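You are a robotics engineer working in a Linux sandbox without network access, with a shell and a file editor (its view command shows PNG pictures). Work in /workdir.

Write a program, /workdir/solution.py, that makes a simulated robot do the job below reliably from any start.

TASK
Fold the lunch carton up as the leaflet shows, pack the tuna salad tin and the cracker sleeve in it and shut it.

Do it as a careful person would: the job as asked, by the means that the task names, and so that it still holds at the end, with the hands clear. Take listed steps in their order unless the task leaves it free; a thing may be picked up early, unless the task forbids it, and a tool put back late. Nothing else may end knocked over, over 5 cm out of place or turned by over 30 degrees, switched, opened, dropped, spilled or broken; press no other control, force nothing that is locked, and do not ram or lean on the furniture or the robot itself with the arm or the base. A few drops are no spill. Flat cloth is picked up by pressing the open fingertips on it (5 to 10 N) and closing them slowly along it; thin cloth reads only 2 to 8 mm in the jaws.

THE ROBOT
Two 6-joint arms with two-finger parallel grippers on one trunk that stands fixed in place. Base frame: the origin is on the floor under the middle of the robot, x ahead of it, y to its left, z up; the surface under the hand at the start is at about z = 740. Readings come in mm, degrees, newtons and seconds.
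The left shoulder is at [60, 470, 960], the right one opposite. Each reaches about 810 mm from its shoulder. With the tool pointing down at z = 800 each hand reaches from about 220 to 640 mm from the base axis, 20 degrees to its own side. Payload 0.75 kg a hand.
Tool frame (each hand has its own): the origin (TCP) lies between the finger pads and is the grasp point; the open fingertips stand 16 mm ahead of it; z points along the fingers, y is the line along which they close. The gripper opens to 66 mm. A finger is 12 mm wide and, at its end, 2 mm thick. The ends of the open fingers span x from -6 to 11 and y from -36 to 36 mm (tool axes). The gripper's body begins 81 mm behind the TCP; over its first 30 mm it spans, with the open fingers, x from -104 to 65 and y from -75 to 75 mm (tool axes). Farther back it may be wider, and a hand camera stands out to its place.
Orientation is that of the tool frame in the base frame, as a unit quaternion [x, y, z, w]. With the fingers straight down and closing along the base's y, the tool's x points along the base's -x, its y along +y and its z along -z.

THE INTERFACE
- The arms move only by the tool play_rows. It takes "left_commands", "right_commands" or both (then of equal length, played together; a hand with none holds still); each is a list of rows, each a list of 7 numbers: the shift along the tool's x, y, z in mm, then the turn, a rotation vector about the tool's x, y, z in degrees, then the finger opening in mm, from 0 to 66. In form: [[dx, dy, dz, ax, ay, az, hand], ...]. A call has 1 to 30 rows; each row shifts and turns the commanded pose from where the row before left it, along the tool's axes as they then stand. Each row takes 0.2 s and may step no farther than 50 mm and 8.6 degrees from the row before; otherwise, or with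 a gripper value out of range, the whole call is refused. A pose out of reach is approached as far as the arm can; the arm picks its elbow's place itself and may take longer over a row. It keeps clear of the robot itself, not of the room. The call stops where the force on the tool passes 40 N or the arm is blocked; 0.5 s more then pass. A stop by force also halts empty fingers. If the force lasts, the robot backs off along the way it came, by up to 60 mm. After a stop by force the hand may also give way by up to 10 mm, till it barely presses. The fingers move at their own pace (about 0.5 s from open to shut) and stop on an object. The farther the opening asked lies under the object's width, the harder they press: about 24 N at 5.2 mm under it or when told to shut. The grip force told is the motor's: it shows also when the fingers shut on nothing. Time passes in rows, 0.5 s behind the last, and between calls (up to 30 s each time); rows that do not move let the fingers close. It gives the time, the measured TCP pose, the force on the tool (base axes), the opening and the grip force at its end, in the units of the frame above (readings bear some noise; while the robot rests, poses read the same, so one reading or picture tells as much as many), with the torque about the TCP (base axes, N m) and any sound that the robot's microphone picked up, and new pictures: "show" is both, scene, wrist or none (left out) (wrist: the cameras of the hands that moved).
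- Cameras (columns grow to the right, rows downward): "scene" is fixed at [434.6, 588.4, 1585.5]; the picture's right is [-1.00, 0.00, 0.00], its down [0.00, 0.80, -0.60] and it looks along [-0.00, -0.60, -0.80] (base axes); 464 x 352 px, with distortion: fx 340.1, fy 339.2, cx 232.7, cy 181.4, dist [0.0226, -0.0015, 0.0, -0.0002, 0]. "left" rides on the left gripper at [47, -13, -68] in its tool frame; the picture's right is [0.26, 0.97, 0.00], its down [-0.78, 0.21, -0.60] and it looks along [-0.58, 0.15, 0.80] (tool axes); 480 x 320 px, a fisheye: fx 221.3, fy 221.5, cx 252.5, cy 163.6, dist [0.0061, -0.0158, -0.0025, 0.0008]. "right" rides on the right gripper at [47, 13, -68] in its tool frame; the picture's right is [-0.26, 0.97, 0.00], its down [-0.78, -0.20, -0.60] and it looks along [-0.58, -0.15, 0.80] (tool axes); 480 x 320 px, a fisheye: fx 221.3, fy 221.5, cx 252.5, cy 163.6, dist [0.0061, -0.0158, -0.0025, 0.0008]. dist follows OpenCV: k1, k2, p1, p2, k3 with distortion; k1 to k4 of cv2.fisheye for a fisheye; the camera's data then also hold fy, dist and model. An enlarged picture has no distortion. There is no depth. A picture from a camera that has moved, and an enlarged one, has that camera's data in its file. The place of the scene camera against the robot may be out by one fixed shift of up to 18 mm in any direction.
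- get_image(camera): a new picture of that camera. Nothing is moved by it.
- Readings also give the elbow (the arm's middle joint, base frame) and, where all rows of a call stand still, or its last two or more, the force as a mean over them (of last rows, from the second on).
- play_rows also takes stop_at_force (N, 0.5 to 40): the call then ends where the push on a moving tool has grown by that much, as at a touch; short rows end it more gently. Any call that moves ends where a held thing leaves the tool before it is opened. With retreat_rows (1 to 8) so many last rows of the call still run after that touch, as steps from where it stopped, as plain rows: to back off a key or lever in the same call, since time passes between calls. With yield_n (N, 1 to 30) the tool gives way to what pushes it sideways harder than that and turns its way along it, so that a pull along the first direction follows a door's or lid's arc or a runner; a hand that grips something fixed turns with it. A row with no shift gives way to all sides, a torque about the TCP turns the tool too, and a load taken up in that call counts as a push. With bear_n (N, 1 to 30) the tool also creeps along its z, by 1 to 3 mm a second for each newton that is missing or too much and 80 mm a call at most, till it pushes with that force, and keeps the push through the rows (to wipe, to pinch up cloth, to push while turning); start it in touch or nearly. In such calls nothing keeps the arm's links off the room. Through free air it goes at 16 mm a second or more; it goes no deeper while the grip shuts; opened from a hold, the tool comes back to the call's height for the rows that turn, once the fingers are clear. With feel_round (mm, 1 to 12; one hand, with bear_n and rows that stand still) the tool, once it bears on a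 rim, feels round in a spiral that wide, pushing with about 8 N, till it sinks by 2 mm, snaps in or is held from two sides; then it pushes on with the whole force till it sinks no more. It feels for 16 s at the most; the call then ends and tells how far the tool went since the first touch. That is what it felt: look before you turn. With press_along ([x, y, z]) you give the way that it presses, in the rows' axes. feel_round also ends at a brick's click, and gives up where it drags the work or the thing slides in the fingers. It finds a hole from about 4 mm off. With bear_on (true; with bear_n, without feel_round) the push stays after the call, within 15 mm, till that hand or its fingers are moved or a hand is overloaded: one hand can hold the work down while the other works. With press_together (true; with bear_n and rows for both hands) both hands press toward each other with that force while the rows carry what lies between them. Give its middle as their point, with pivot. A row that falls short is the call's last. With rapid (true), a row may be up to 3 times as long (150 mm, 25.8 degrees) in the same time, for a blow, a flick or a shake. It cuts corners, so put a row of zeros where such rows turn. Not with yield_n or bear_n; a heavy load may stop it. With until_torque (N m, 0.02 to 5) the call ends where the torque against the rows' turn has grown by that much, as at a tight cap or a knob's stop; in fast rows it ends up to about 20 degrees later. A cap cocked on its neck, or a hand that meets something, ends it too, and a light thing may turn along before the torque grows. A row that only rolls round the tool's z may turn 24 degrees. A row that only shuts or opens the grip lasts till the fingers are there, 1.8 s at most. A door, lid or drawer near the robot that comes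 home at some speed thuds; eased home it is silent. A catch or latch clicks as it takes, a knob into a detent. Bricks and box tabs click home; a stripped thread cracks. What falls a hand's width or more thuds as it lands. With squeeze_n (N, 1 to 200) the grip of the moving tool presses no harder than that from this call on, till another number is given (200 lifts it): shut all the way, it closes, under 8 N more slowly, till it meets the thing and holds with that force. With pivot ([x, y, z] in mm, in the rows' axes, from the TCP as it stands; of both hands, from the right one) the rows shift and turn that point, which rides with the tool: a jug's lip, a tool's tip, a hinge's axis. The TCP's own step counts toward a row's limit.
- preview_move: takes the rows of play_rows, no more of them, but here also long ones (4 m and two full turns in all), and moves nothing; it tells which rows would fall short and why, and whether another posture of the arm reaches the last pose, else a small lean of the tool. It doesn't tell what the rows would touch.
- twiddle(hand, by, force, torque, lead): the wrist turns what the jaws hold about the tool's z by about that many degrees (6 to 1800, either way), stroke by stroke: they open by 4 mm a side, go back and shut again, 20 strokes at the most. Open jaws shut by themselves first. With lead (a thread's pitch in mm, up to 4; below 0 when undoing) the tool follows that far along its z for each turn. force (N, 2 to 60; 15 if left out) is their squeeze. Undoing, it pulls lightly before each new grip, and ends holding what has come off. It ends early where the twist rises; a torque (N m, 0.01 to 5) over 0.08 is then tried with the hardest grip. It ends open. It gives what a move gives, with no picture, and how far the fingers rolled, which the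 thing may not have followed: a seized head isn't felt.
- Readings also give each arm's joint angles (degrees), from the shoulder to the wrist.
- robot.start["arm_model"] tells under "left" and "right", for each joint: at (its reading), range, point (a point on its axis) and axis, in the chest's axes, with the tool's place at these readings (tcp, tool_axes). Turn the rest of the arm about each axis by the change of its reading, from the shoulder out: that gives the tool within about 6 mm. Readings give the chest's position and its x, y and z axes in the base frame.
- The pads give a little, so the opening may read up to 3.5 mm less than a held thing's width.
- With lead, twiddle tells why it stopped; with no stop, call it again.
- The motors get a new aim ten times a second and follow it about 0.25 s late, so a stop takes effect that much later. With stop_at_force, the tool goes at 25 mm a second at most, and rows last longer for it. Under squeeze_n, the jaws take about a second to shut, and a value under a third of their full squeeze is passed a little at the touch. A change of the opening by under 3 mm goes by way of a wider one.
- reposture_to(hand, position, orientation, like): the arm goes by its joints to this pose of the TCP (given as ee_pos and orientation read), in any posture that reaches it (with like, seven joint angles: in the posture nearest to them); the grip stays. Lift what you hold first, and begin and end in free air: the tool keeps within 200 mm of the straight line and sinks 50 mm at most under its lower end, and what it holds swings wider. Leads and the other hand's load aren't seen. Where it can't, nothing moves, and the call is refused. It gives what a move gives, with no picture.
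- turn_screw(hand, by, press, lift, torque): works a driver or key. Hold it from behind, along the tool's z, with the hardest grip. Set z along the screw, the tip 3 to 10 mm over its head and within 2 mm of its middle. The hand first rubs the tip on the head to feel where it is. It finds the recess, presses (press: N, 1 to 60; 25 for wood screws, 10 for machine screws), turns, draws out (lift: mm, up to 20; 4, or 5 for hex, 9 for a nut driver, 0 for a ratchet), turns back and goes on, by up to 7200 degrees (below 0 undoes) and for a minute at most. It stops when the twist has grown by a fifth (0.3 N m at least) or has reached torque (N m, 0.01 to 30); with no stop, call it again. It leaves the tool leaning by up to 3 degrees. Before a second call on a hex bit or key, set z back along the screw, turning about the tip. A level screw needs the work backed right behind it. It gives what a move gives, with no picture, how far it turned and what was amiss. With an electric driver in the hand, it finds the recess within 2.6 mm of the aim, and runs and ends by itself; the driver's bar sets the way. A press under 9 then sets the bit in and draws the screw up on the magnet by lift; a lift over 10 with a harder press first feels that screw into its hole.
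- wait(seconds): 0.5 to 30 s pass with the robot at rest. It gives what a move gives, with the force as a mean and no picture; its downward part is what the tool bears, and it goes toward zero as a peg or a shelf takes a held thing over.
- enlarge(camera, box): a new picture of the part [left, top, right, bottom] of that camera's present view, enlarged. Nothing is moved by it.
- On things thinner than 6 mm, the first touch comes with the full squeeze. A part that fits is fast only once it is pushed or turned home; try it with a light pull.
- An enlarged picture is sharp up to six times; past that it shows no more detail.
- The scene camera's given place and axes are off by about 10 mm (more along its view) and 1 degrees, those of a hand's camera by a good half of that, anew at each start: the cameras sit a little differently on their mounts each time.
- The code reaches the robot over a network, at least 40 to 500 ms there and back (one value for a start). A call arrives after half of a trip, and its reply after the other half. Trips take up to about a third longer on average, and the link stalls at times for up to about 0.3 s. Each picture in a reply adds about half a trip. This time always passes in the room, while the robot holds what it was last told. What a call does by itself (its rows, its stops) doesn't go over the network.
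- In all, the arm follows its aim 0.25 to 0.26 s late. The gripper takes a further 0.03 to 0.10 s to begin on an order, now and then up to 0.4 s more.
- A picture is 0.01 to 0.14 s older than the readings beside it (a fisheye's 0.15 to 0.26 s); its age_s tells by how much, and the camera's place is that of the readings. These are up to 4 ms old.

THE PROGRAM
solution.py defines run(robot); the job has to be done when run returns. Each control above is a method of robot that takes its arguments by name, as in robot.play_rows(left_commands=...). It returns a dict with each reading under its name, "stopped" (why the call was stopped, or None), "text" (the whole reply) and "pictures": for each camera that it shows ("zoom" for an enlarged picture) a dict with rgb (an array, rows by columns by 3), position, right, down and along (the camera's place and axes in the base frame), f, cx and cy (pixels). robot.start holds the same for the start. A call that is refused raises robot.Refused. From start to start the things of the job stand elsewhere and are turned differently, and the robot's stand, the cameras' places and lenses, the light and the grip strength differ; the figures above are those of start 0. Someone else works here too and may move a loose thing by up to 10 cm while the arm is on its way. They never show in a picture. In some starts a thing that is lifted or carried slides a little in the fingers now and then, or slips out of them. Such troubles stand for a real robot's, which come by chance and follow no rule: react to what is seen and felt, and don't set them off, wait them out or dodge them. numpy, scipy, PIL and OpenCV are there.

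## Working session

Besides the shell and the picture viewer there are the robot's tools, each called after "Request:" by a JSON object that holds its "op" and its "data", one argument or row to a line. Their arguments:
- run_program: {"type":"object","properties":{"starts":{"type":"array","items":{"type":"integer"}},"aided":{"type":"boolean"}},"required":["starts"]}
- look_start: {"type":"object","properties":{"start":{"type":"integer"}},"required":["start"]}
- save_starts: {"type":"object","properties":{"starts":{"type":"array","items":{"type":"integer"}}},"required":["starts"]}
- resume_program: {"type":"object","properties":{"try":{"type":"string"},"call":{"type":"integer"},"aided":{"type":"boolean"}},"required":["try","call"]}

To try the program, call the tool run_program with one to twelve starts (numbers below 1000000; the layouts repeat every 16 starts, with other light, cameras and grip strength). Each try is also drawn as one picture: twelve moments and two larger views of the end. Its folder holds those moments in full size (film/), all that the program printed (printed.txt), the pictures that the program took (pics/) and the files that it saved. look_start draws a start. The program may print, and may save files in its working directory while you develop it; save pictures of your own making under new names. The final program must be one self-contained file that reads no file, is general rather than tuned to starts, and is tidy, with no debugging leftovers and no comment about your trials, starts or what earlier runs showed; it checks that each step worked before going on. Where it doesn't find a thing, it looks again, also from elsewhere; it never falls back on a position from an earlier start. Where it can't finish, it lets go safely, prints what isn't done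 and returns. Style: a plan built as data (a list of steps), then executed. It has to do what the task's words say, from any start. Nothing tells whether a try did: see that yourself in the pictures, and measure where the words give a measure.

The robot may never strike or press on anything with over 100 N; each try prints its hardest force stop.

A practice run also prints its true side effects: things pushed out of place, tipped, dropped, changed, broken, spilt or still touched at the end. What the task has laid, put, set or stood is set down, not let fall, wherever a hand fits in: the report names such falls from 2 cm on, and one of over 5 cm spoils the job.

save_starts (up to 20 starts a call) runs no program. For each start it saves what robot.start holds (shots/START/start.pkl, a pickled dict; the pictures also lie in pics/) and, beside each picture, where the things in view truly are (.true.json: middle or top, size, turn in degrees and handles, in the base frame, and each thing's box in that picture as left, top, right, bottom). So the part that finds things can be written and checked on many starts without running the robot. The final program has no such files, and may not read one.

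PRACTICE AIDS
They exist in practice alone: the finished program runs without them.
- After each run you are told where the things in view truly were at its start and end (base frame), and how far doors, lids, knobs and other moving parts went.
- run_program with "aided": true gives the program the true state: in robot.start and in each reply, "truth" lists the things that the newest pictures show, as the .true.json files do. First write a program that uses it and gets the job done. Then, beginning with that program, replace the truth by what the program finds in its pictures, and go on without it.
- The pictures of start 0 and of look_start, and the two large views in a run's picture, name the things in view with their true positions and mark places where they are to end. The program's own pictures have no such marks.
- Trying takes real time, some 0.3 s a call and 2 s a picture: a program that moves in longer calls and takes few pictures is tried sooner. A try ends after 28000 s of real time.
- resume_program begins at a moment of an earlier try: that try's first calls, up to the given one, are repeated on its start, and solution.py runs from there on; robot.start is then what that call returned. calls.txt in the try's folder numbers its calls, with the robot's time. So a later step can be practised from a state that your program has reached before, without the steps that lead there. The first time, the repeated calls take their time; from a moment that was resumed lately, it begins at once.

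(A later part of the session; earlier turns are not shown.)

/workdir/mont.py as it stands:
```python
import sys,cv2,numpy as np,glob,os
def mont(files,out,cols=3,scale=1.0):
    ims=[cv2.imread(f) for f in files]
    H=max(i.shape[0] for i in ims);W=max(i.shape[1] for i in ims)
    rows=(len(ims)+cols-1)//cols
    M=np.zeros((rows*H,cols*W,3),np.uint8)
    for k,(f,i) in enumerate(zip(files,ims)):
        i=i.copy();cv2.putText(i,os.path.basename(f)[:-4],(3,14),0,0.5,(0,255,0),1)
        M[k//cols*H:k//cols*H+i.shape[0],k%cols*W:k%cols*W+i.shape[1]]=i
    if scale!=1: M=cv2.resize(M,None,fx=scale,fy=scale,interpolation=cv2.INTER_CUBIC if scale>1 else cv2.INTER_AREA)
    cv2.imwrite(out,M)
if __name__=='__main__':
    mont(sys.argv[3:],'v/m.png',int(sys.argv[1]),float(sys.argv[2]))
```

View /workdir/v/m.png

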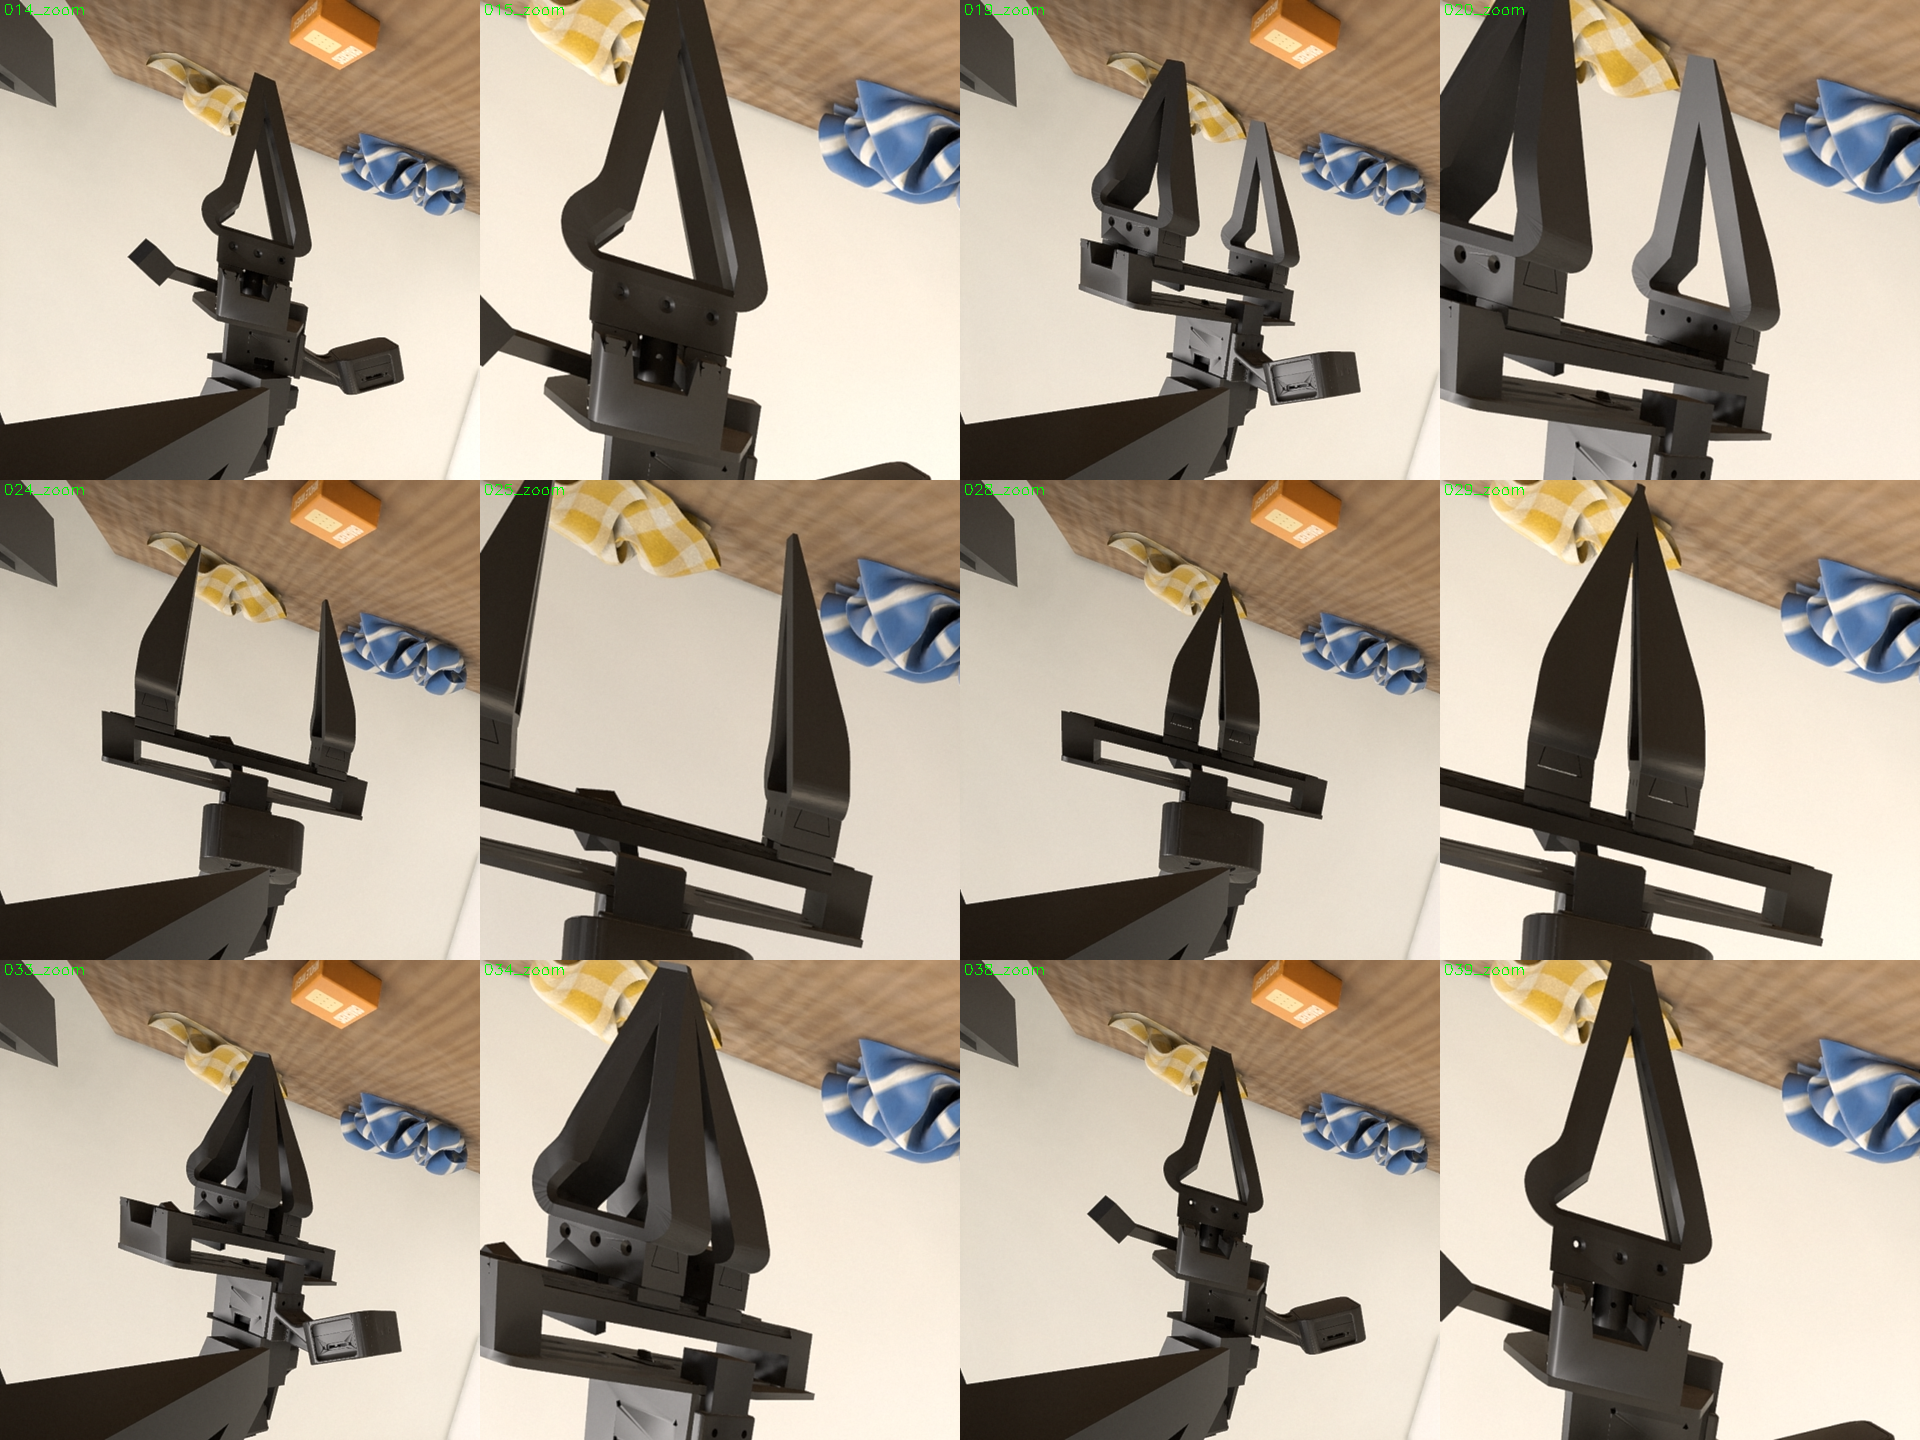

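```bash
cd /workdir; cat > tools.py <<'E'
import numpy as np,cv2,json
from scipy.spatial.transform import Rotation as Rot
def loadpic(p):
    c={k:(np.array(v,float) if isinstance(v,list) else v) for k,v in json.load(open(p+'.json')).items()}
    c['rgb']=cv2.imread(p+'.png')[...,::-1].copy(); return c
def proj(c,P):
    d=np.asarray(P,float)-c['position']; x,y,z=d@c['right'],d@c['down'],d@c['along']
    fy=c.get('fy',c['f'])
    if c.get('model')=='fisheye':
        r=np.hypot(x,y)+1e-9;t=np.arctan2(r,z);k=c['dist'];t=t*(1+k[0]*t**2+k[1]*t**4+k[2]*t**6+k[3]*t**8); return np.stack([c['cx']+c['f']*t*x/r,c['cy']+fy*t*y/r],-1)
    x,y=x/z,y/z
    if 'dist' in c:
        k=c['dist'];r2=x*x+y*y;s=1+k[0]*r2+k[1]*r2*r2+k[4]*r2**3
        x,y=x*s+2*k[2]*x*y+k[3]*(r2+2*x*x),y*s+k[2]*(r2+2*y*y)+2*k[3]*x*y
    return np.stack([c['cx']+c['f']*x,c['cy']+fy*y],-1)
def rect(c,O,A,B,ar,br,s,grid=10):
    a=np.arange(ar[0],ar[1],1/s);b=np.arange(br[0],br[1],1/s)
    P=np.array(O)+a[None,:,None]*np.array(A)+b[:,None,None]*np.array(B)
    m=proj(c,P).astype(np.float32)
    im=cv2.remap(c['rgb'][...,::-1].copy(),m[...,0],m[...,1],cv2.INTER_CUBIC)
    if grid:
        ov=im.copy()
        for x in range(-1000,1000,grid):
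            if ar[0]<=x<ar[1]: cv2.line(ov,(int((x-ar[0])*s),0),(int((x-ar[0])*s),5000),(255,0,0) if x%50==0 else (0,200,0),1)
            if br[0]<=x<br[1]: cv2.line(ov,(0,int((x-br[0])*s)),(5000,int((x-br[0])*s)),(255,0,0) if x%50==0 else (0,200,0),1)
        im=cv2.addWeighted(im,.65,ov,.35,0)
        for x in range(-1000,1000,50):
            if ar[0]<=x<ar[1]: cv2.putText(im,str(x),(int((x-ar[0])*s),12),0,.45,(0,0,255),1)
            if br[0]<=x<br[1]: cv2.putText(im,str(x),(0,int((x-br[0])*s)),0,.45,(0,0,255),1)
    return im
E
python3 -c "
from tools import *
o=[]
for n in ['038','028','024']:
    c=loadpic(f'runs/005_start1/pics/{n}_zoom')
    o.append(rect(c,[380,-120,860],[1,0,0],[0,0,-1],(-85,115),(-200,40),3.2))
cv2.imwrite('v/m.png',np.hstack(o))
"
```

```text
(no output)
```

View /workdir/v/m.png

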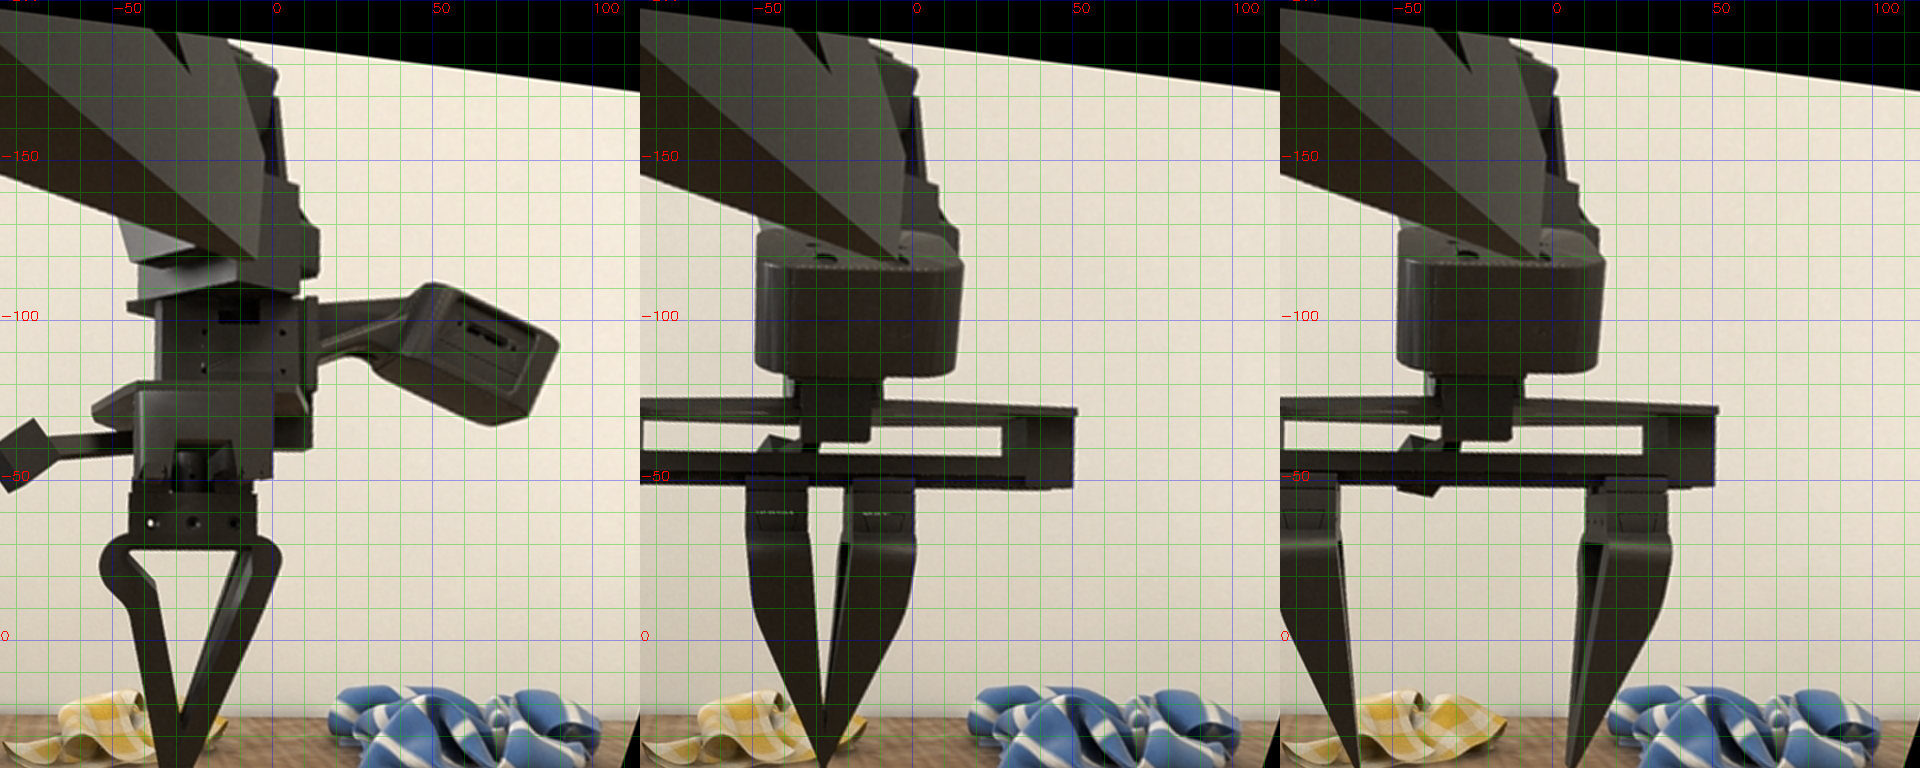

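```bash
cd /workdir; python3 -c "
from tools import *
a=np.radians(6.9);U=np.array([np.cos(a),np.sin(a),0]);V=np.array([-np.sin(a),np.cos(a),0])
o=[]
for n,ar in [('005',(-140,130)),('008',(40,290))]:
    c=loadpic(f'runs/005_start1/pics/{n}_zoom')
    o.append(rect(c,[364,51,743],U,-V,ar,(-40,250),3.6))
cv2.imwrite('v/m.png',np.hstack(o))
"
```

```text
(no output)
```

View /workdir/v/m.png

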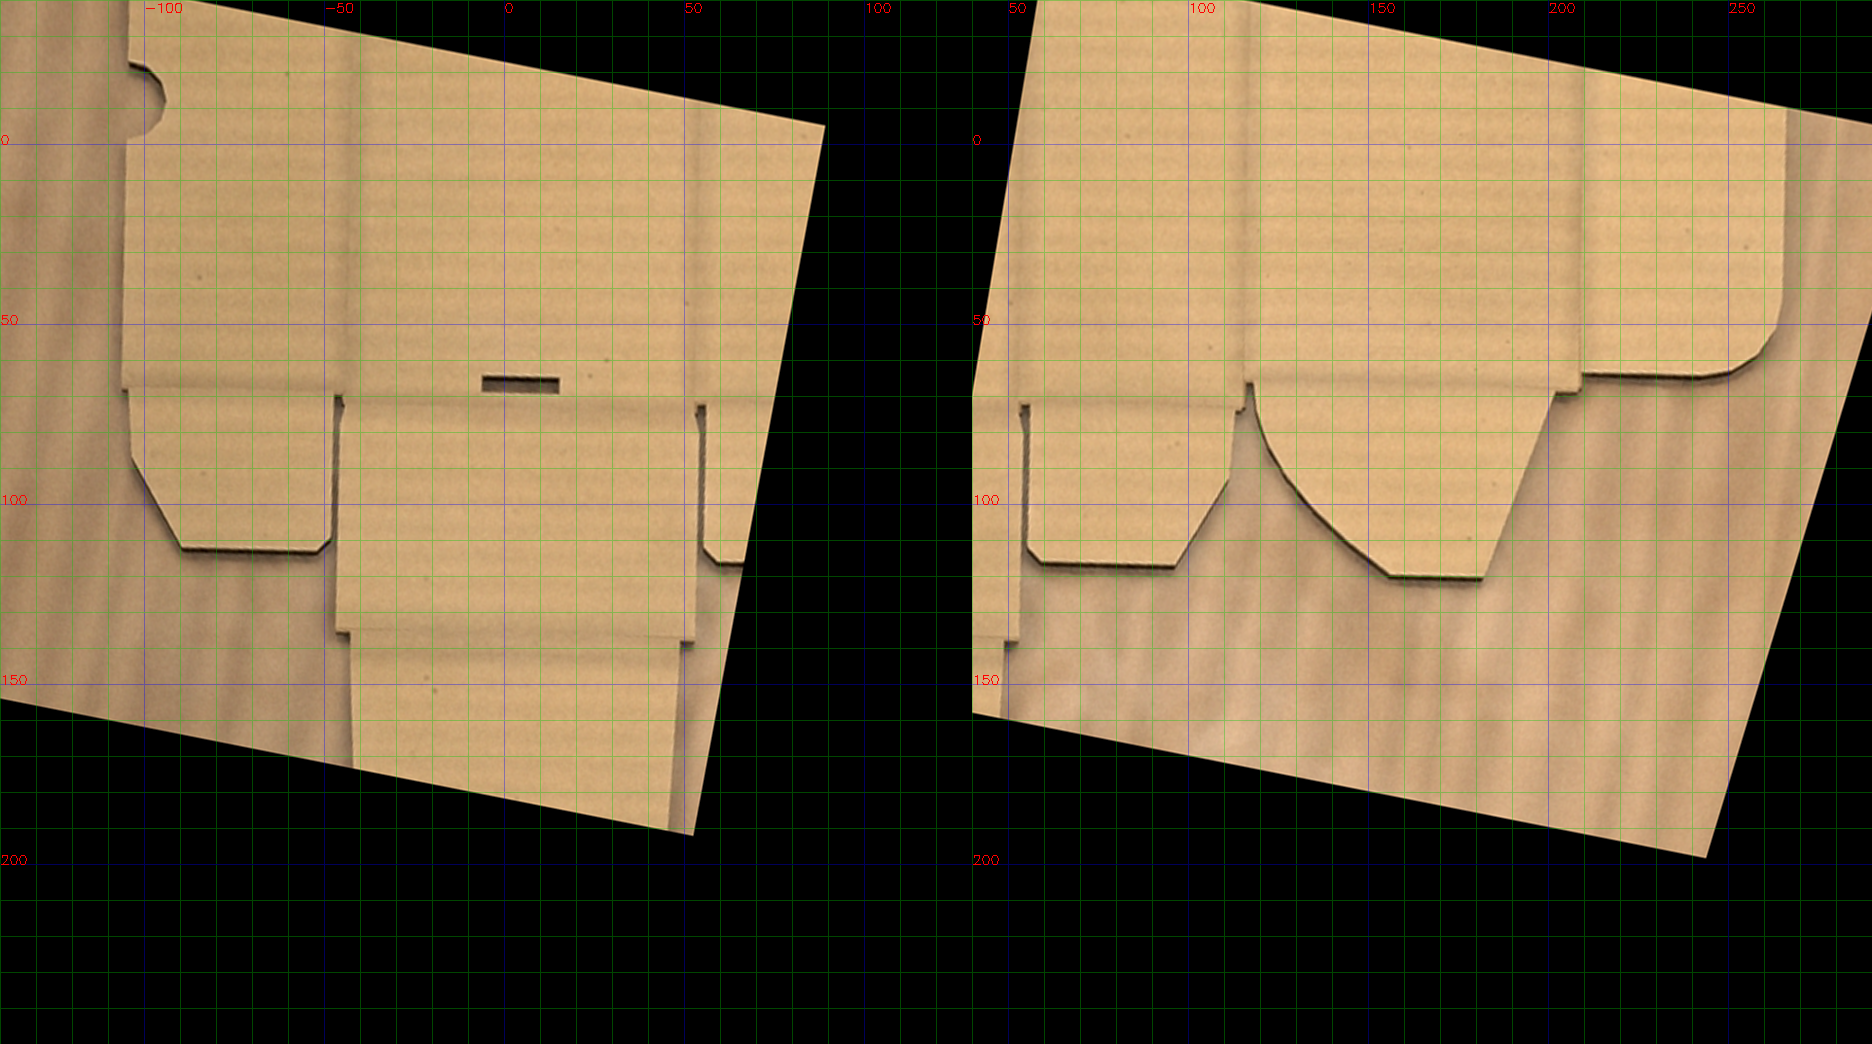

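```bash
cd /workdir; cat > lib1.py <<'E'
import numpy as np, cv2, pickle, time
from scipy.spatial.transform import Rotation as Rot, Slerp
np.set_printoptions(precision=1,suppress=True,linewidth=200)
DOWN=Rot.from_quat([0,1,0,0])
def RZ(a): return Rot.from_euler('z',a,degrees=True)
def RY(a): return Rot.from_euler('y',a,degrees=True)
def RX(a): return Rot.from_euler('x',a,degrees=True)
def ori(az,tilt,roll=0): return RZ(az)*RY(-tilt)*DOWN*RZ(roll)
TIP=np.array([0,0,16.])
H=('left','right')
def proj(c,P):
    d=np.array(P,float)-c['position']; x,y,z=d@c['right'],d@c['down'],d@c['along']
    if c.get('model')=='fisheye':
        r=np.hypot(x,y);t=np.arctan2(r,z); return c['cx']+c['f']*t*x/r,c['cy']+c['f']*t*y/r
    return c['cx']+c['f']*x/z,c['cy']+c['f']*y/z
def short(n): return ''.join(w[0] for w in n.replace('lunch carton ','').split())
class Bot:
    def __init__(s,robot):
        s.r=robot; s.last=robot.start; s.p={};s.R={}
        for h in H: s.sync(h)
        s.g={h:min(66.,max(0.,s.last[h+'_finger_gap'])) for h in H}; s.T={}
        s.note(s.last)
        if 'scene' not in s.last.get('pictures',{}): s.note(robot.get_image(camera='scene'))
    def note(s,r):
        if 'scene' in r.get('pictures',{}): s.sc=r['pictures']['scene']
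        for t in r.get('truth',[]): s.T[t['name']]=t
        if 'lunch carton' in s.T:
            t=s.T['lunch carton'];s.c=np.array([*t['centre'][:2],740.]);s.yaw=t['yaw']+90
        return r
    def W(s,u,v,z): return s.c+RZ(s.yaw).apply([u,v,z])
    def O(s,az,tilt,roll=0): return ori(az+s.yaw,tilt,roll)
    def sync(s,h):
        s.p[h]=np.array(s.last[h+'_ee_pos'],float);s.R[h]=Rot.from_quat(s.last[h+'_orientation'])
    def meas(s,h,pt=TIP): return np.array(s.last[h+'_ee_pos'])+Rot.from_quat(s.last[h+'_orientation']).apply(pt)
    def go(s,step=30,pt=TIP,quiet=False,**kw):
        rows={}
        for h in H:
            if h not in kw: continue
            way=kw.pop(h);rows[h]=[]
            for w in way:
                p,R=np.array(w[0],float),w[1]
                if len(w)>2: s.g[h]=w[2]
                p0=s.p[h]+s.R[h].apply(pt)
                n=int(np.ceil(max(np.linalg.norm(p-p0)/step,np.degrees((s.R[h].inv()*R).magnitude())/8,1)))
                sl=Slerp([0,1],Rot.concatenate([s.R[h],R]))
                for i in range(1,n+1):
                    Q=sl(i/n);q=p0+(p-p0)*i/n-Q.apply(pt)
                    rows[h].append([float(x) for x in [*s.R[h].inv().apply(q-s.p[h]),*np.degrees((s.R[h].inv()*Q).as_rotvec()),s.g[h]]]);s.p[h],s.R[h]=q,Q
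        n=max(map(len,rows.values()))
        for h in rows: rows[h]+=[[0,0,0,0,0,0,float(s.g[h])]]*(n-len(rows[h]))
        for i in range(0,n,30):
            s.last=s.note(s.r.play_rows(**{h+'_commands':r[i:i+30] for h,r in rows.items()},**kw))
            extra=[l for l in s.last['text'].split('\n') if not l.startswith(('time','left_','right_','chest')) and 'joints allow' not in l]
            if extra: print('  TEXT',extra)
            if s.last['stopped']: break
        for h in rows:
            if not quiet: print(h[0],'t',s.last['time'],'at',RZ(-s.yaw).apply(s.meas(h,pt)-s.c),'err',s.meas(h,pt)-s.p[h]-s.R[h].apply(pt),'F',s.last[h+'_contact_force'],'g',s.last[h+'_finger_gap'],s.last['stopped'] or '')
            if s.last['stopped']: s.sync(h)
        return s.last
    def look(s,P=None,w=70,tag=''):
        x,y=proj(s.sc,s.W(30,0,30) if P is None else P)
        r=s.note(s.r.enlarge(camera='scene',box=[x-w,y-w*.76,x+w,y+w*.76]));s.say(r,tag)
    def cam(s,h,tag=''): s.say(s.note(s.r.get_image(camera=h)),tag)
    def say(s,r,tag):
        t=s.T['lunch carton']
        print('  LOOK',tag,t['centre'],t['yaw'],t['tilt'],' '.join(sorted(f"{short(t['name'])}={t['now']:.0f}" for t in r.get('truth',[]) if 'now' in t and abs(t['now'])>.6)))
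E
cat lib1.py > solution.py; cat >> solution.py <<'E'
def run(robot):
    b=Bot(robot);W,O=b.W,b.O
    Rh=O(90,35);Rl=O(-90,45,90)
    b.go(right=[(W(0,-20,40),Rh,66)],left=[(W(0,235,80),Rl,66)])
    for z in (12,8,4,0,-4,-8): b.go(right=[(W(0,-20,z),Rh)])
    pt=np.array([0,34.,16])
    if Rl.apply(pt)[2]>Rl.apply(pt*[1,-1,1])[2]: pt[1]*=-1
    print(pt)
    for z in (12,8,4,0,-4): b.go(left=[(W(25,230,z),Rl)],pt=pt)
    b.look(W(0,100,20)); b.cam('left')
    for v in (220,215,210,205,200):
        b.go(left=[(W(25,v,-3),Rl)],pt=pt,step=3); b.cam('left')
    for v,z in ((198,5),(196,15),(185,30),(160,40)):
        b.go(left=[(W(25,v,z),Rl)],pt=pt,step=3); b.cam('left')
    b.look(W(0,100,20))
E
cat > lastrun.sh <<'E'
ls -d runs/*/ | sort | tail -1
E
```

```text
(no output)
```

Request:
{"op": "run_program", "data": {
  "starts": [0],
  "aided": true
}}

```text
start 0: the program ran to its end; ended at 31 s after 33 calls; force stops 0; side effects: lunch carton is still touched; picture: runs/006_start0/film.png
truly, at the start (base frame, mm): lunch carton middle [382.0, -1.0, 741.0], turned -92.0 degrees; tuna salad tin middle [433.0, 342.0, 749.0], turned -69.0 degrees; lunch carton inside top [386.0, -1.0, 743.0], turned -92.0 degrees; cracker sleeve middle [360.0, -313.0, 749.0], turned -81.0 degrees; lunch carton left front ear middle [306.0, 102.0, 741.0], turned to -0.0 degrees (shut 90.0, open 0.0); lunch carton left outer wall middle [386.0, 114.0, 741.0], turned to -0.0 degrees (shut 90.0, open 0.0); lunch carton left wall top middle [387.0, 148.0, 741.0], turned to -0.0 degrees (shut 90.0, open 0.0); lunch carton left inner wall middle [388.0, 182.0, 741.0], turned to -0.0 degrees (shut 90.0, open 0.0); lunch carton right wall top middle [377.0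, -151.0, 741.0], turned to -0.0 degrees (shut 90.0, open 0.0); lunch carton right front ear middle [300.0, -100.0, 741.0], turned to -0.0 degrees (shut 90.0, open 0.0); lunch carton right inner wall middle [376.0, -185.0, 741.0], turned to -0.0 degrees (shut 90.0, open 0.0); lunch carton right outer wall middle [378.0, -116.0, 741.0], turned to -0.0 degrees (shut 90.0, open 0.0); lunch carton front wall middle [302.0, 1.0, 741.0], turned to 0.0 degrees (shut 90.0, open 0.0); lunch carton left back ear middle [464.0, 97.0, 741.0], turned to 0.0 degrees (shut 90.0, open 0.0); lunch carton right back ear middle [458.0, -105.0, 741.0], turned to 0.0 degrees (shut 90.0, open 0.0); lunch carton back wall middle [463.0, -4.0, 741.0], turned to -0.0 degrees (shut 90.0, open 0.0)
truly, at the end (base frame, mm): lunch carton middle [389.0, 8.0, 741.0], turned -93.0 degrees; tuna salad tin middle [433.0, 342.0, 749.0], turned -69.0 degrees; lunch carton inside top [393.0, 7.0, 743.0], turned -93.0 degrees; cracker sleeve middle [360.0, -313.0, 749.0], turned -81.0 degrees; lunch carton left wall top middle [395.0, 157.0, 742.0], turned to -0.0 degrees (shut 90.0, open 0.0); lunch carton left outer wall middle [394.0, 123.0, 741.0], turned to 0.0 degrees (shut 90.0, open 0.0); lunch carton front wall middle [309.0, 11.0, 742.0], turned to 0.1 degrees (shut 90.0, open 0.0); lunch carton left inner wall middle [397.0, 191.0, 742.0], turned to -0.0 degrees (shut 90.0, open 0.0); lunch carton back wall middle [469.0, 4.0, 741.0], turned to -0.0 degrees (shut 90.0, open 0.0); lunch carton right outer wall middle [384.0, -107.0, 742.0], turned to 0.1 degrees (shut 90.0, open 0.0); lunch carton left back ear middle [472.0, 105.0, 742.0], turned to 0.0 degrees (shut 90.0, open 0.0); lunch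 carton right front ear middle [305.0, -90.0, 742.0], turned to 0.0 degrees (shut 90.0, open 0.0); lunch carton right back ear middle [463.0, -97.0, 742.0], turned to 0.0 degrees (shut 90.0, open 0.0); lunch carton right wall top middle [382.0, -142.0, 742.0], turned to -0.0 degrees (shut 90.0, open 0.0); lunch carton left front ear middle [314.0, 112.0, 742.0], turned to 0.0 degrees (shut 90.0, open 0.0); lunch carton left lid wing middle [552.0, 95.0, 742.0], turned to -0.0 degrees (shut 90.0, open 0.0)
truly, parts that move: lunch carton left front ear turns from 90 (shut) to 0 (open) degrees: -0 at the start, -0 to -0 on the way, 0 at the end; lunch carton left outer wall turns from 90 (shut) to 0 (open) degrees: -0 at the start, -0 to 0.1 on the way, 0 at the end; lunch carton left wall top turns from 90 (shut) to 0 (open) degrees: -0 at the start, -0 to -0 on the way, -0 at the end; lunch carton left inner wall turns from 90 (shut) to 0 (open) degrees: -0 at the start, -0 to -0 on the way, -0 at the end; lunch carton right wall top turns from 90 (shut) to 0 (open) degrees: -0 at the start, -0 to -0 on the way, -0 at the end; lunch carton right front ear turns from 90 (shut) to 0 (open) degrees: -0 at the start, -0 to -0 on the way, 0 at the end; lunch carton right inner wall turns from 90 (shut) to 0 (open) degrees: -0 at the start, -0 to -0 on the way, -0 at the end; lunch carton right outer wall turns from 90 (shut) to 0 (open) degrees: -0 at the start, -0 to 0.1 on the way, 0.1 at the end
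l t 5.2 at [ -2.2 230.6  76.9] err [-2.3 -4.4 -3.1] F [5.0, -0.9, -3.4] g 66.0 
r t 5.2 at [ -0.9 -18.1  42.8] err [-0.9  1.9  2.8] F [-4.8, -4.1, 2.9] g 66.0 
r t 6.1 at [ -0.3 -18.9  13.6] err [-0.2  1.1  1.6] F [-4.8, -4.4, 3.3] g 66.0 
r t 6.9 at [  0.7 -18.3  10.3] err [0.7 1.6 2.3] F [-3.0, -2.6, 3.4] g 66.0 
r t 7.8 at [  0.8 -18.3   8.5] err [0.8 1.7 4.5] F [-3.2, -3.7, 6.1] g 66.0 
r t 8.7 at [  1.2 -18.5   8.3] err [2.3 3.5 8.3] F [-6.4, -6.3, 10.4] g 66.0 
r t 9.6 at [  1.  -18.2   8. ] err [ 3.1  3.7 12. ] F [-6.3, -6.6, 12.6] g 66.0 
r t 10.4 at [  1.1 -17.4   8.1] err [ 3.9  5.6 16.1] F [-6.8, -8.0, 16.7] g 66.0 
[  0. -34.  16.]
l t 11.7 at [ 22.3 227.4  13.6] err [-2.8 -1.5  1.6] F [-4.2, 1.4, 3.1] g 66.0 
l t 12.5 at [ 22.5 227.5  10.3] err [-2.6 -2.4  2.3] F [-3.8, 0.8, 2.9] g 66.0 
l t 13.4 at [ 22.2 227.5   6.2] err [-3.  -2.4  2.2] F [-5.0, 1.8, 3.8] g 66.0 
l t 14.2 at [ 22.2 227.6   2.1] err [-2.9 -2.3  2.1] F [-3.1, 1.8, 3.4] g 66.0 
l t 15.1 at [ 22.6 227.3  -2.1] err [-2.5 -2.6  1.9] F [-3.6, 1.4, 3.6] g 66.0 
  LOOK  [388.0, 7.0, 741.0] -93.0 0 
  LOOK  [388.0, 7.0, 741.0] -93.0 0 
l t 17.0 at [ 22.3 219.1  -1.3] err [-2.8 -0.8  1.7] F [-4.3, 2.2, 2.0] g 66.0 
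  LOOK  [388.0, 7.0, 741.0] -93.0 0 
l t 18.2 at [ 23.  213.4  -0.5] err [-2.1 -1.5  2.5] F [-5.0, 2.3, 2.1] g 66.0 
  LOOK  [388.0, 7.0, 741.0] -93.0 0 
l t 19.5 at [ 22.8 208.   -0.5] err [-1.3 -1.9  2.5] F [-4.8, 2.5, 2.6] g 66.0 
  LOOK  [389.0, 7.0, 741.0] -93.0 0 
l t 20.8 at [ 23.8 204.   -0.9] err [-1.3 -0.9  2.1] F [-4.2, 3.0, 2.1] g 66.0 
  LOOK  [389.0, 7.0, 741.0] -93.0 0 
l t 22.1 at [ 24.9 198.8  -0.9] err [-0.2 -1.2  2.1] F [-4.1, 2.5, 1.5] g 66.0 
  LOOK  [389.0, 7.0, 741.0] -93.0 0 
l t 23.6 at [ 22.5 198.1  -1. ] err [-2.5  0.2 -6. ] F [0.2, 0.2, -3.0] g 65.9 
  LOOK  [389.0, 7.0, 741.0] -93.0 0 
l t 25.2 at [ 23.2 196.5   8.2] err [-1.7  0.6 -6.8] F [2.1, -0.8, -5.1] g 66.0 
  LOOK  [389.0, 7.0, 741.0] -93.0 0 
l t 27.5 at [ 22.  185.7  21.5] err [-2.9  1.9 -8.5] F [-1.1, 0.8, -4.6] g 66.0 
  LOOK  [389.0, 8.0, 741.0] -93.0 0 
l t 30.2 at [ 21.  162.8  31.8] err [-3.9  3.  -8.2] F [0.6, 1.2, -4.5] g 66.0 
  LOOK  [389.0, 8.0, 741.0] -93.0 0 
  LOOK  [389.0, 8.0, 741.0] -93.0 0
```

```bash
cd /workdir; d=$(sh lastrun.sh); python3 mont.py 4 1 $(ls $d/pics/*.png | grep -v 000_)
```

```text
(no output)
```

View /workdir/v/m.png

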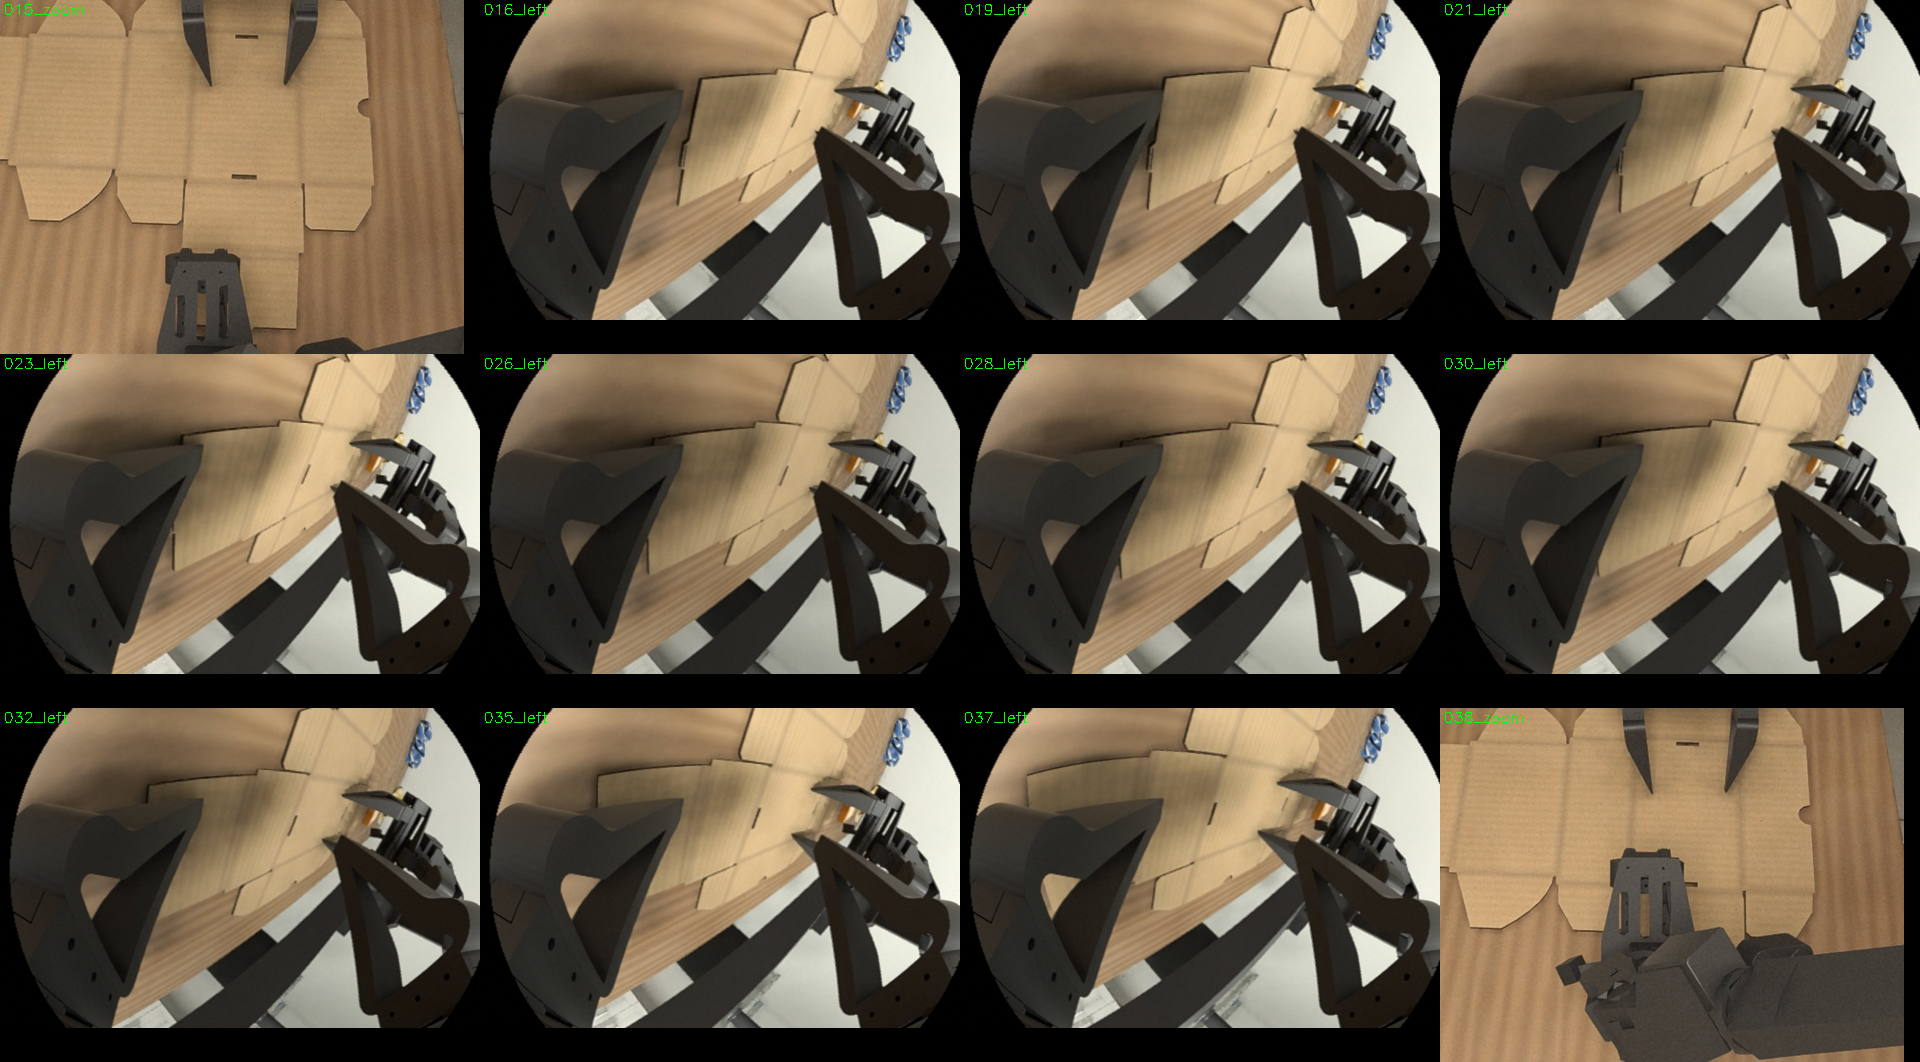

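```bash
cd /workdir; cat lib1.py > solution.py; cat >> solution.py <<'E'
def run(robot):
    b=Bot(robot);W,O=b.W,b.O
    Rh=O(90,35);Rl=O(-90,45,90)
    b.go(right=[(W(0,-20,40),Rh,66)],left=[(W(0,235,80),Rl,66)])
    b.go(right=[(W(0,-20,-6),Rh)],step=5)
    pt=np.array([0,-34.,16])
    b.cam('left')
    for z in (0,-8,-12,-16,-20): b.go(left=[(W(25,235,z),Rl)],pt=pt)
    b.cam('left')
    for v in (220,210,200,190):
        b.go(left=[(W(25,v,-18),Rl)],pt=pt,step=3); b.cam('left')
    for v,z in ((190,0),(188,15),(180,30),(160,50),(120,70)):
        b.go(left=[(W(25,v,z),Rl)],pt=pt,step=3); b.cam('left')
    b.look(W(0,100,20))
E
```

```text
(no output)
```

Request:
{"op": "run_program", "data": {
  "starts": [0],
  "aided": true
}}

```text
start 0: the program ran to its end; ended at 41 s after 28 calls; force stops 4, the hardest at 45 N; side effects: lunch carton is still touched; picture: runs/007_start0/film.png
truly, at the start (base frame, mm): lunch carton middle [382.0, -1.0, 741.0], turned -92.0 degrees; tuna salad tin middle [433.0, 342.0, 749.0], turned -69.0 degrees; lunch carton inside top [386.0, -1.0, 743.0], turned -92.0 degrees; cracker sleeve middle [360.0, -313.0, 749.0], turned -81.0 degrees; lunch carton left front ear middle [306.0, 102.0, 741.0], turned to -0.0 degrees (shut 90.0, open 0.0); lunch carton left outer wall middle [386.0, 114.0, 741.0], turned to -0.0 degrees (shut 90.0, open 0.0); lunch carton left wall top middle [387.0, 148.0, 741.0], turned to -0.0 degrees (shut 90.0, open 0.0); lunch carton left inner wall middle [388.0, 182.0, 741.0], turned to -0.0 degrees (shut 90.0, open 0.0); lunch carton right wall top middle [377.0, -151.0, 741.0], turned to -0.0 degrees (shut 90.0, open 0.0); lunch carton right front ear middle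 [300.0, -100.0, 741.0], turned to -0.0 degrees (shut 90.0, open 0.0); lunch carton right inner wall middle [376.0, -185.0, 741.0], turned to -0.0 degrees (shut 90.0, open 0.0); lunch carton right outer wall middle [378.0, -116.0, 741.0], turned to -0.0 degrees (shut 90.0, open 0.0); lunch carton front wall middle [302.0, 1.0, 741.0], turned to 0.0 degrees (shut 90.0, open 0.0); lunch carton left back ear middle [464.0, 97.0, 741.0], turned to 0.0 degrees (shut 90.0, open 0.0); lunch carton right back ear middle [458.0, -105.0, 741.0], turned to 0.0 degrees (shut 90.0, open 0.0); lunch carton back wall middle [463.0, -4.0, 741.0], turned to -0.0 degrees (shut 90.0, open 0.0)
truly, at the end (base frame, mm): lunch carton middle [371.0, -59.0, 741.0], turned -89.0 degrees; tuna salad tin middle [433.0, 342.0, 749.0], turned -69.0 degrees; lunch carton inside top [375.0, -59.0, 743.0], turned -89.0 degrees; cracker sleeve middle [359.0, -319.0, 749.0], turned -83.0 degrees; lunch carton back wall middle [451.0, -58.0, 741.0], turned to -0.0 degrees (shut 90.0, open 0.0); lunch carton left outer wall middle [369.0, 56.0, 741.0], turned to -0.0 degrees (shut 90.0, open 0.0); lunch carton left back ear middle [448.0, 43.0, 742.0], turned to 0.0 degrees (shut 90.0, open 0.0); lunch carton front wall middle [290.0, -60.0, 742.0], turned to 0.1 degrees (shut 90.0, open 0.0); lunch carton left front ear middle [290.0, 41.0, 742.0], turned to 0.0 degrees (shut 90.0, open 0.0); lunch carton left wall top middle [369.0, 91.0, 742.0], turned to 0.4 degrees (shut 90.0, open 0.0); lunch carton left inner wall middle [368.0, 125.0, 742.0], turned to 0.6 degrees (shut 90.0, open 0.0); lunch carton lid middle [530.0, -57.0, 741.0], turned to 0.0 degrees (shut 90.0, open 0.0); lunch carton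 right outer wall middle [372.0, -174.0, 742.0], turned to 0.0 degrees (shut 90.0, open 0.0); lunch carton right back ear middle [451.0, -159.0, 742.0], turned to 0.3 degrees (shut 90.0, open 0.0); lunch carton left lid wing middle [528.0, 38.0, 742.0], turned to 0.1 degrees (shut 90.0, open 0.0); lunch carton right front ear middle [293.0, -161.0, 742.0], turned to 0.0 degrees (shut 90.0, open 0.0)
truly, parts that move: lunch carton left front ear turns from 90 (shut) to 0 (open) degrees: -0 at the start, -0 to -0 on the way, 0 at the end; lunch carton left outer wall turns from 90 (shut) to 0 (open) degrees: -0 at the start, -0 to 2.5 on the way, -0 at the end; lunch carton left wall top turns from 90 (shut) to 0 (open) degrees: -0 at the start, -0 to 1.8 on the way, 0.4 at the end; lunch carton left inner wall turns from 90 (shut) to 0 (open) degrees: -0 at the start, -0 to 1.6 on the way, 0.6 at the end; lunch carton right wall top turns from 90 (shut) to 0 (open) degrees: -0 at the start, -0 to -0 on the way, 0 at the end; lunch carton right front ear turns from 90 (shut) to 0 (open) degrees: -0 at the start, -0 to -0 on the way, 0 at the end; lunch carton right inner wall turns from 90 (shut) to 0 (open) degrees: -0 at the start, -0 to -0 on the way, -0 at the end; lunch carton right outer wall turns from 90 (shut) to 0 (open) degrees: -0 at the start, -0 to -0 on the way, 0 at the end
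imit at 41 N (the readings are from after the stop); the commanded pose is now the measured one
  LOOK  [386.0, 4.0, 741.0] -92.0 0 
  TEXT ['stops so far: 2, the hardest at 45 N', 'stopped in row 8 (left hand): the force on the tool passed its limit at 45 N (the readings are from after the stop); the commanded pose is now the measured one']
l t 16.9 at [ 24.9 231.4  -4. ] err [ 0.7 21.4 14. ] F [-1.2, 0.4, 2.5] g 65.6 stopped in row 8 (left hand): the force on the tool passed its limit at 45 N (the readings are from after the stop); the commanded pose is now the measured one
  LOOK  [386.0, 4.0, 741.0] -92.0 0 
  TEXT ['stops so far: 3, the hardest at 45 N', 'stopped in row 11 (left hand): the force on the tool passed its limit at 40 N (the readings are from after the stop); the commanded pose is now the measured one']
l t 19.9 at [ 33.5 226.   -3.9] err [ 9.4 25.7 14.1] F [1.7, -1.3, 0.9] g 65.6 stopped in row 11 (left hand): the force on the tool passed its limit at 40 N (the readings are from after the stop); the commanded pose is now the measured one
  LOOK  [386.0, 4.0, 741.0] -92.0 0 
  TEXT ['stops so far: 4, the hardest at 45 N', 'stopped in row 12 (left hand): the force on the tool passed its limit at 40 N (the readings are from after the stop); the commanded pose is now the measured one']
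l t 23.2 at [ 37.7 222.3  -4. ] err [13.9 31.9 14. ] F [-0.9, -0.5, 2.4] g 65.8 stopped in row 12 (left hand): the force on the tool passed its limit at 40 N (the readings are from after the stop); the commanded pose is now the measured one
  LOOK  [386.0, 4.0, 741.0] -92.0 0 
  TEXT ['stops so far: 4, the hardest at 45 N']
l t 26.4 at [ 36.1 216.7  -3.6] err [ 4.2 11.  -3.6] F [-1.6, 1.9, -0.1] g 66.0 
  LOOK  [381.0, -15.0, 741.0] -91.0 0 
  TEXT ['stops so far: 4, the hardest at 45 N']
l t 29.1 at [ 34.3 216.7   5.7] err [ 1.   9.2 -9.3] F [2.5, 2.2, -4.0] g 66.0 
  LOOK  [376.0, -36.0, 741.0] -90.0 0 liw=2 low=2 lwt=2
  TEXT ['stops so far: 4, the hardest at 45 N']
l t 32.4 at [ 30.5 207.3  19.6] err [ -3.1   4.8 -10.4] F [-0.4, 0.8, -3.6] g 66.0 
  LOOK  [371.0, -59.0, 741.0] -89.0 0 
  TEXT ['stops so far: 4, the hardest at 45 N']
l t 36.5 at [ 23.  167.1  38.6] err [ -2.1   7.1 -11.4] F [-0.6, 0.8, -4.2] g 66.0 
  LOOK  [371.0, -59.0, 741.0] -89.0 0 
  TEXT ['stops so far: 4, the hardest at 45 N']
l t 40.5 at [ 25.4 125.9  64.2] err [ 0.3  5.9 -5.8] F [-3.2, 2.3, -0.3] g 66.0 
  LOOK  [371.0, -59.0, 741.0] -89.0 0 
  LOOK  [371.0, -59.0, 741.0] -89.0 0
```

```bash
cd /workdir; d=$(sh lastrun.sh); python3 mont.py 4 .8 $(ls $d/pics/*.png | grep -v 000_)
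```

```text
(no output)
```

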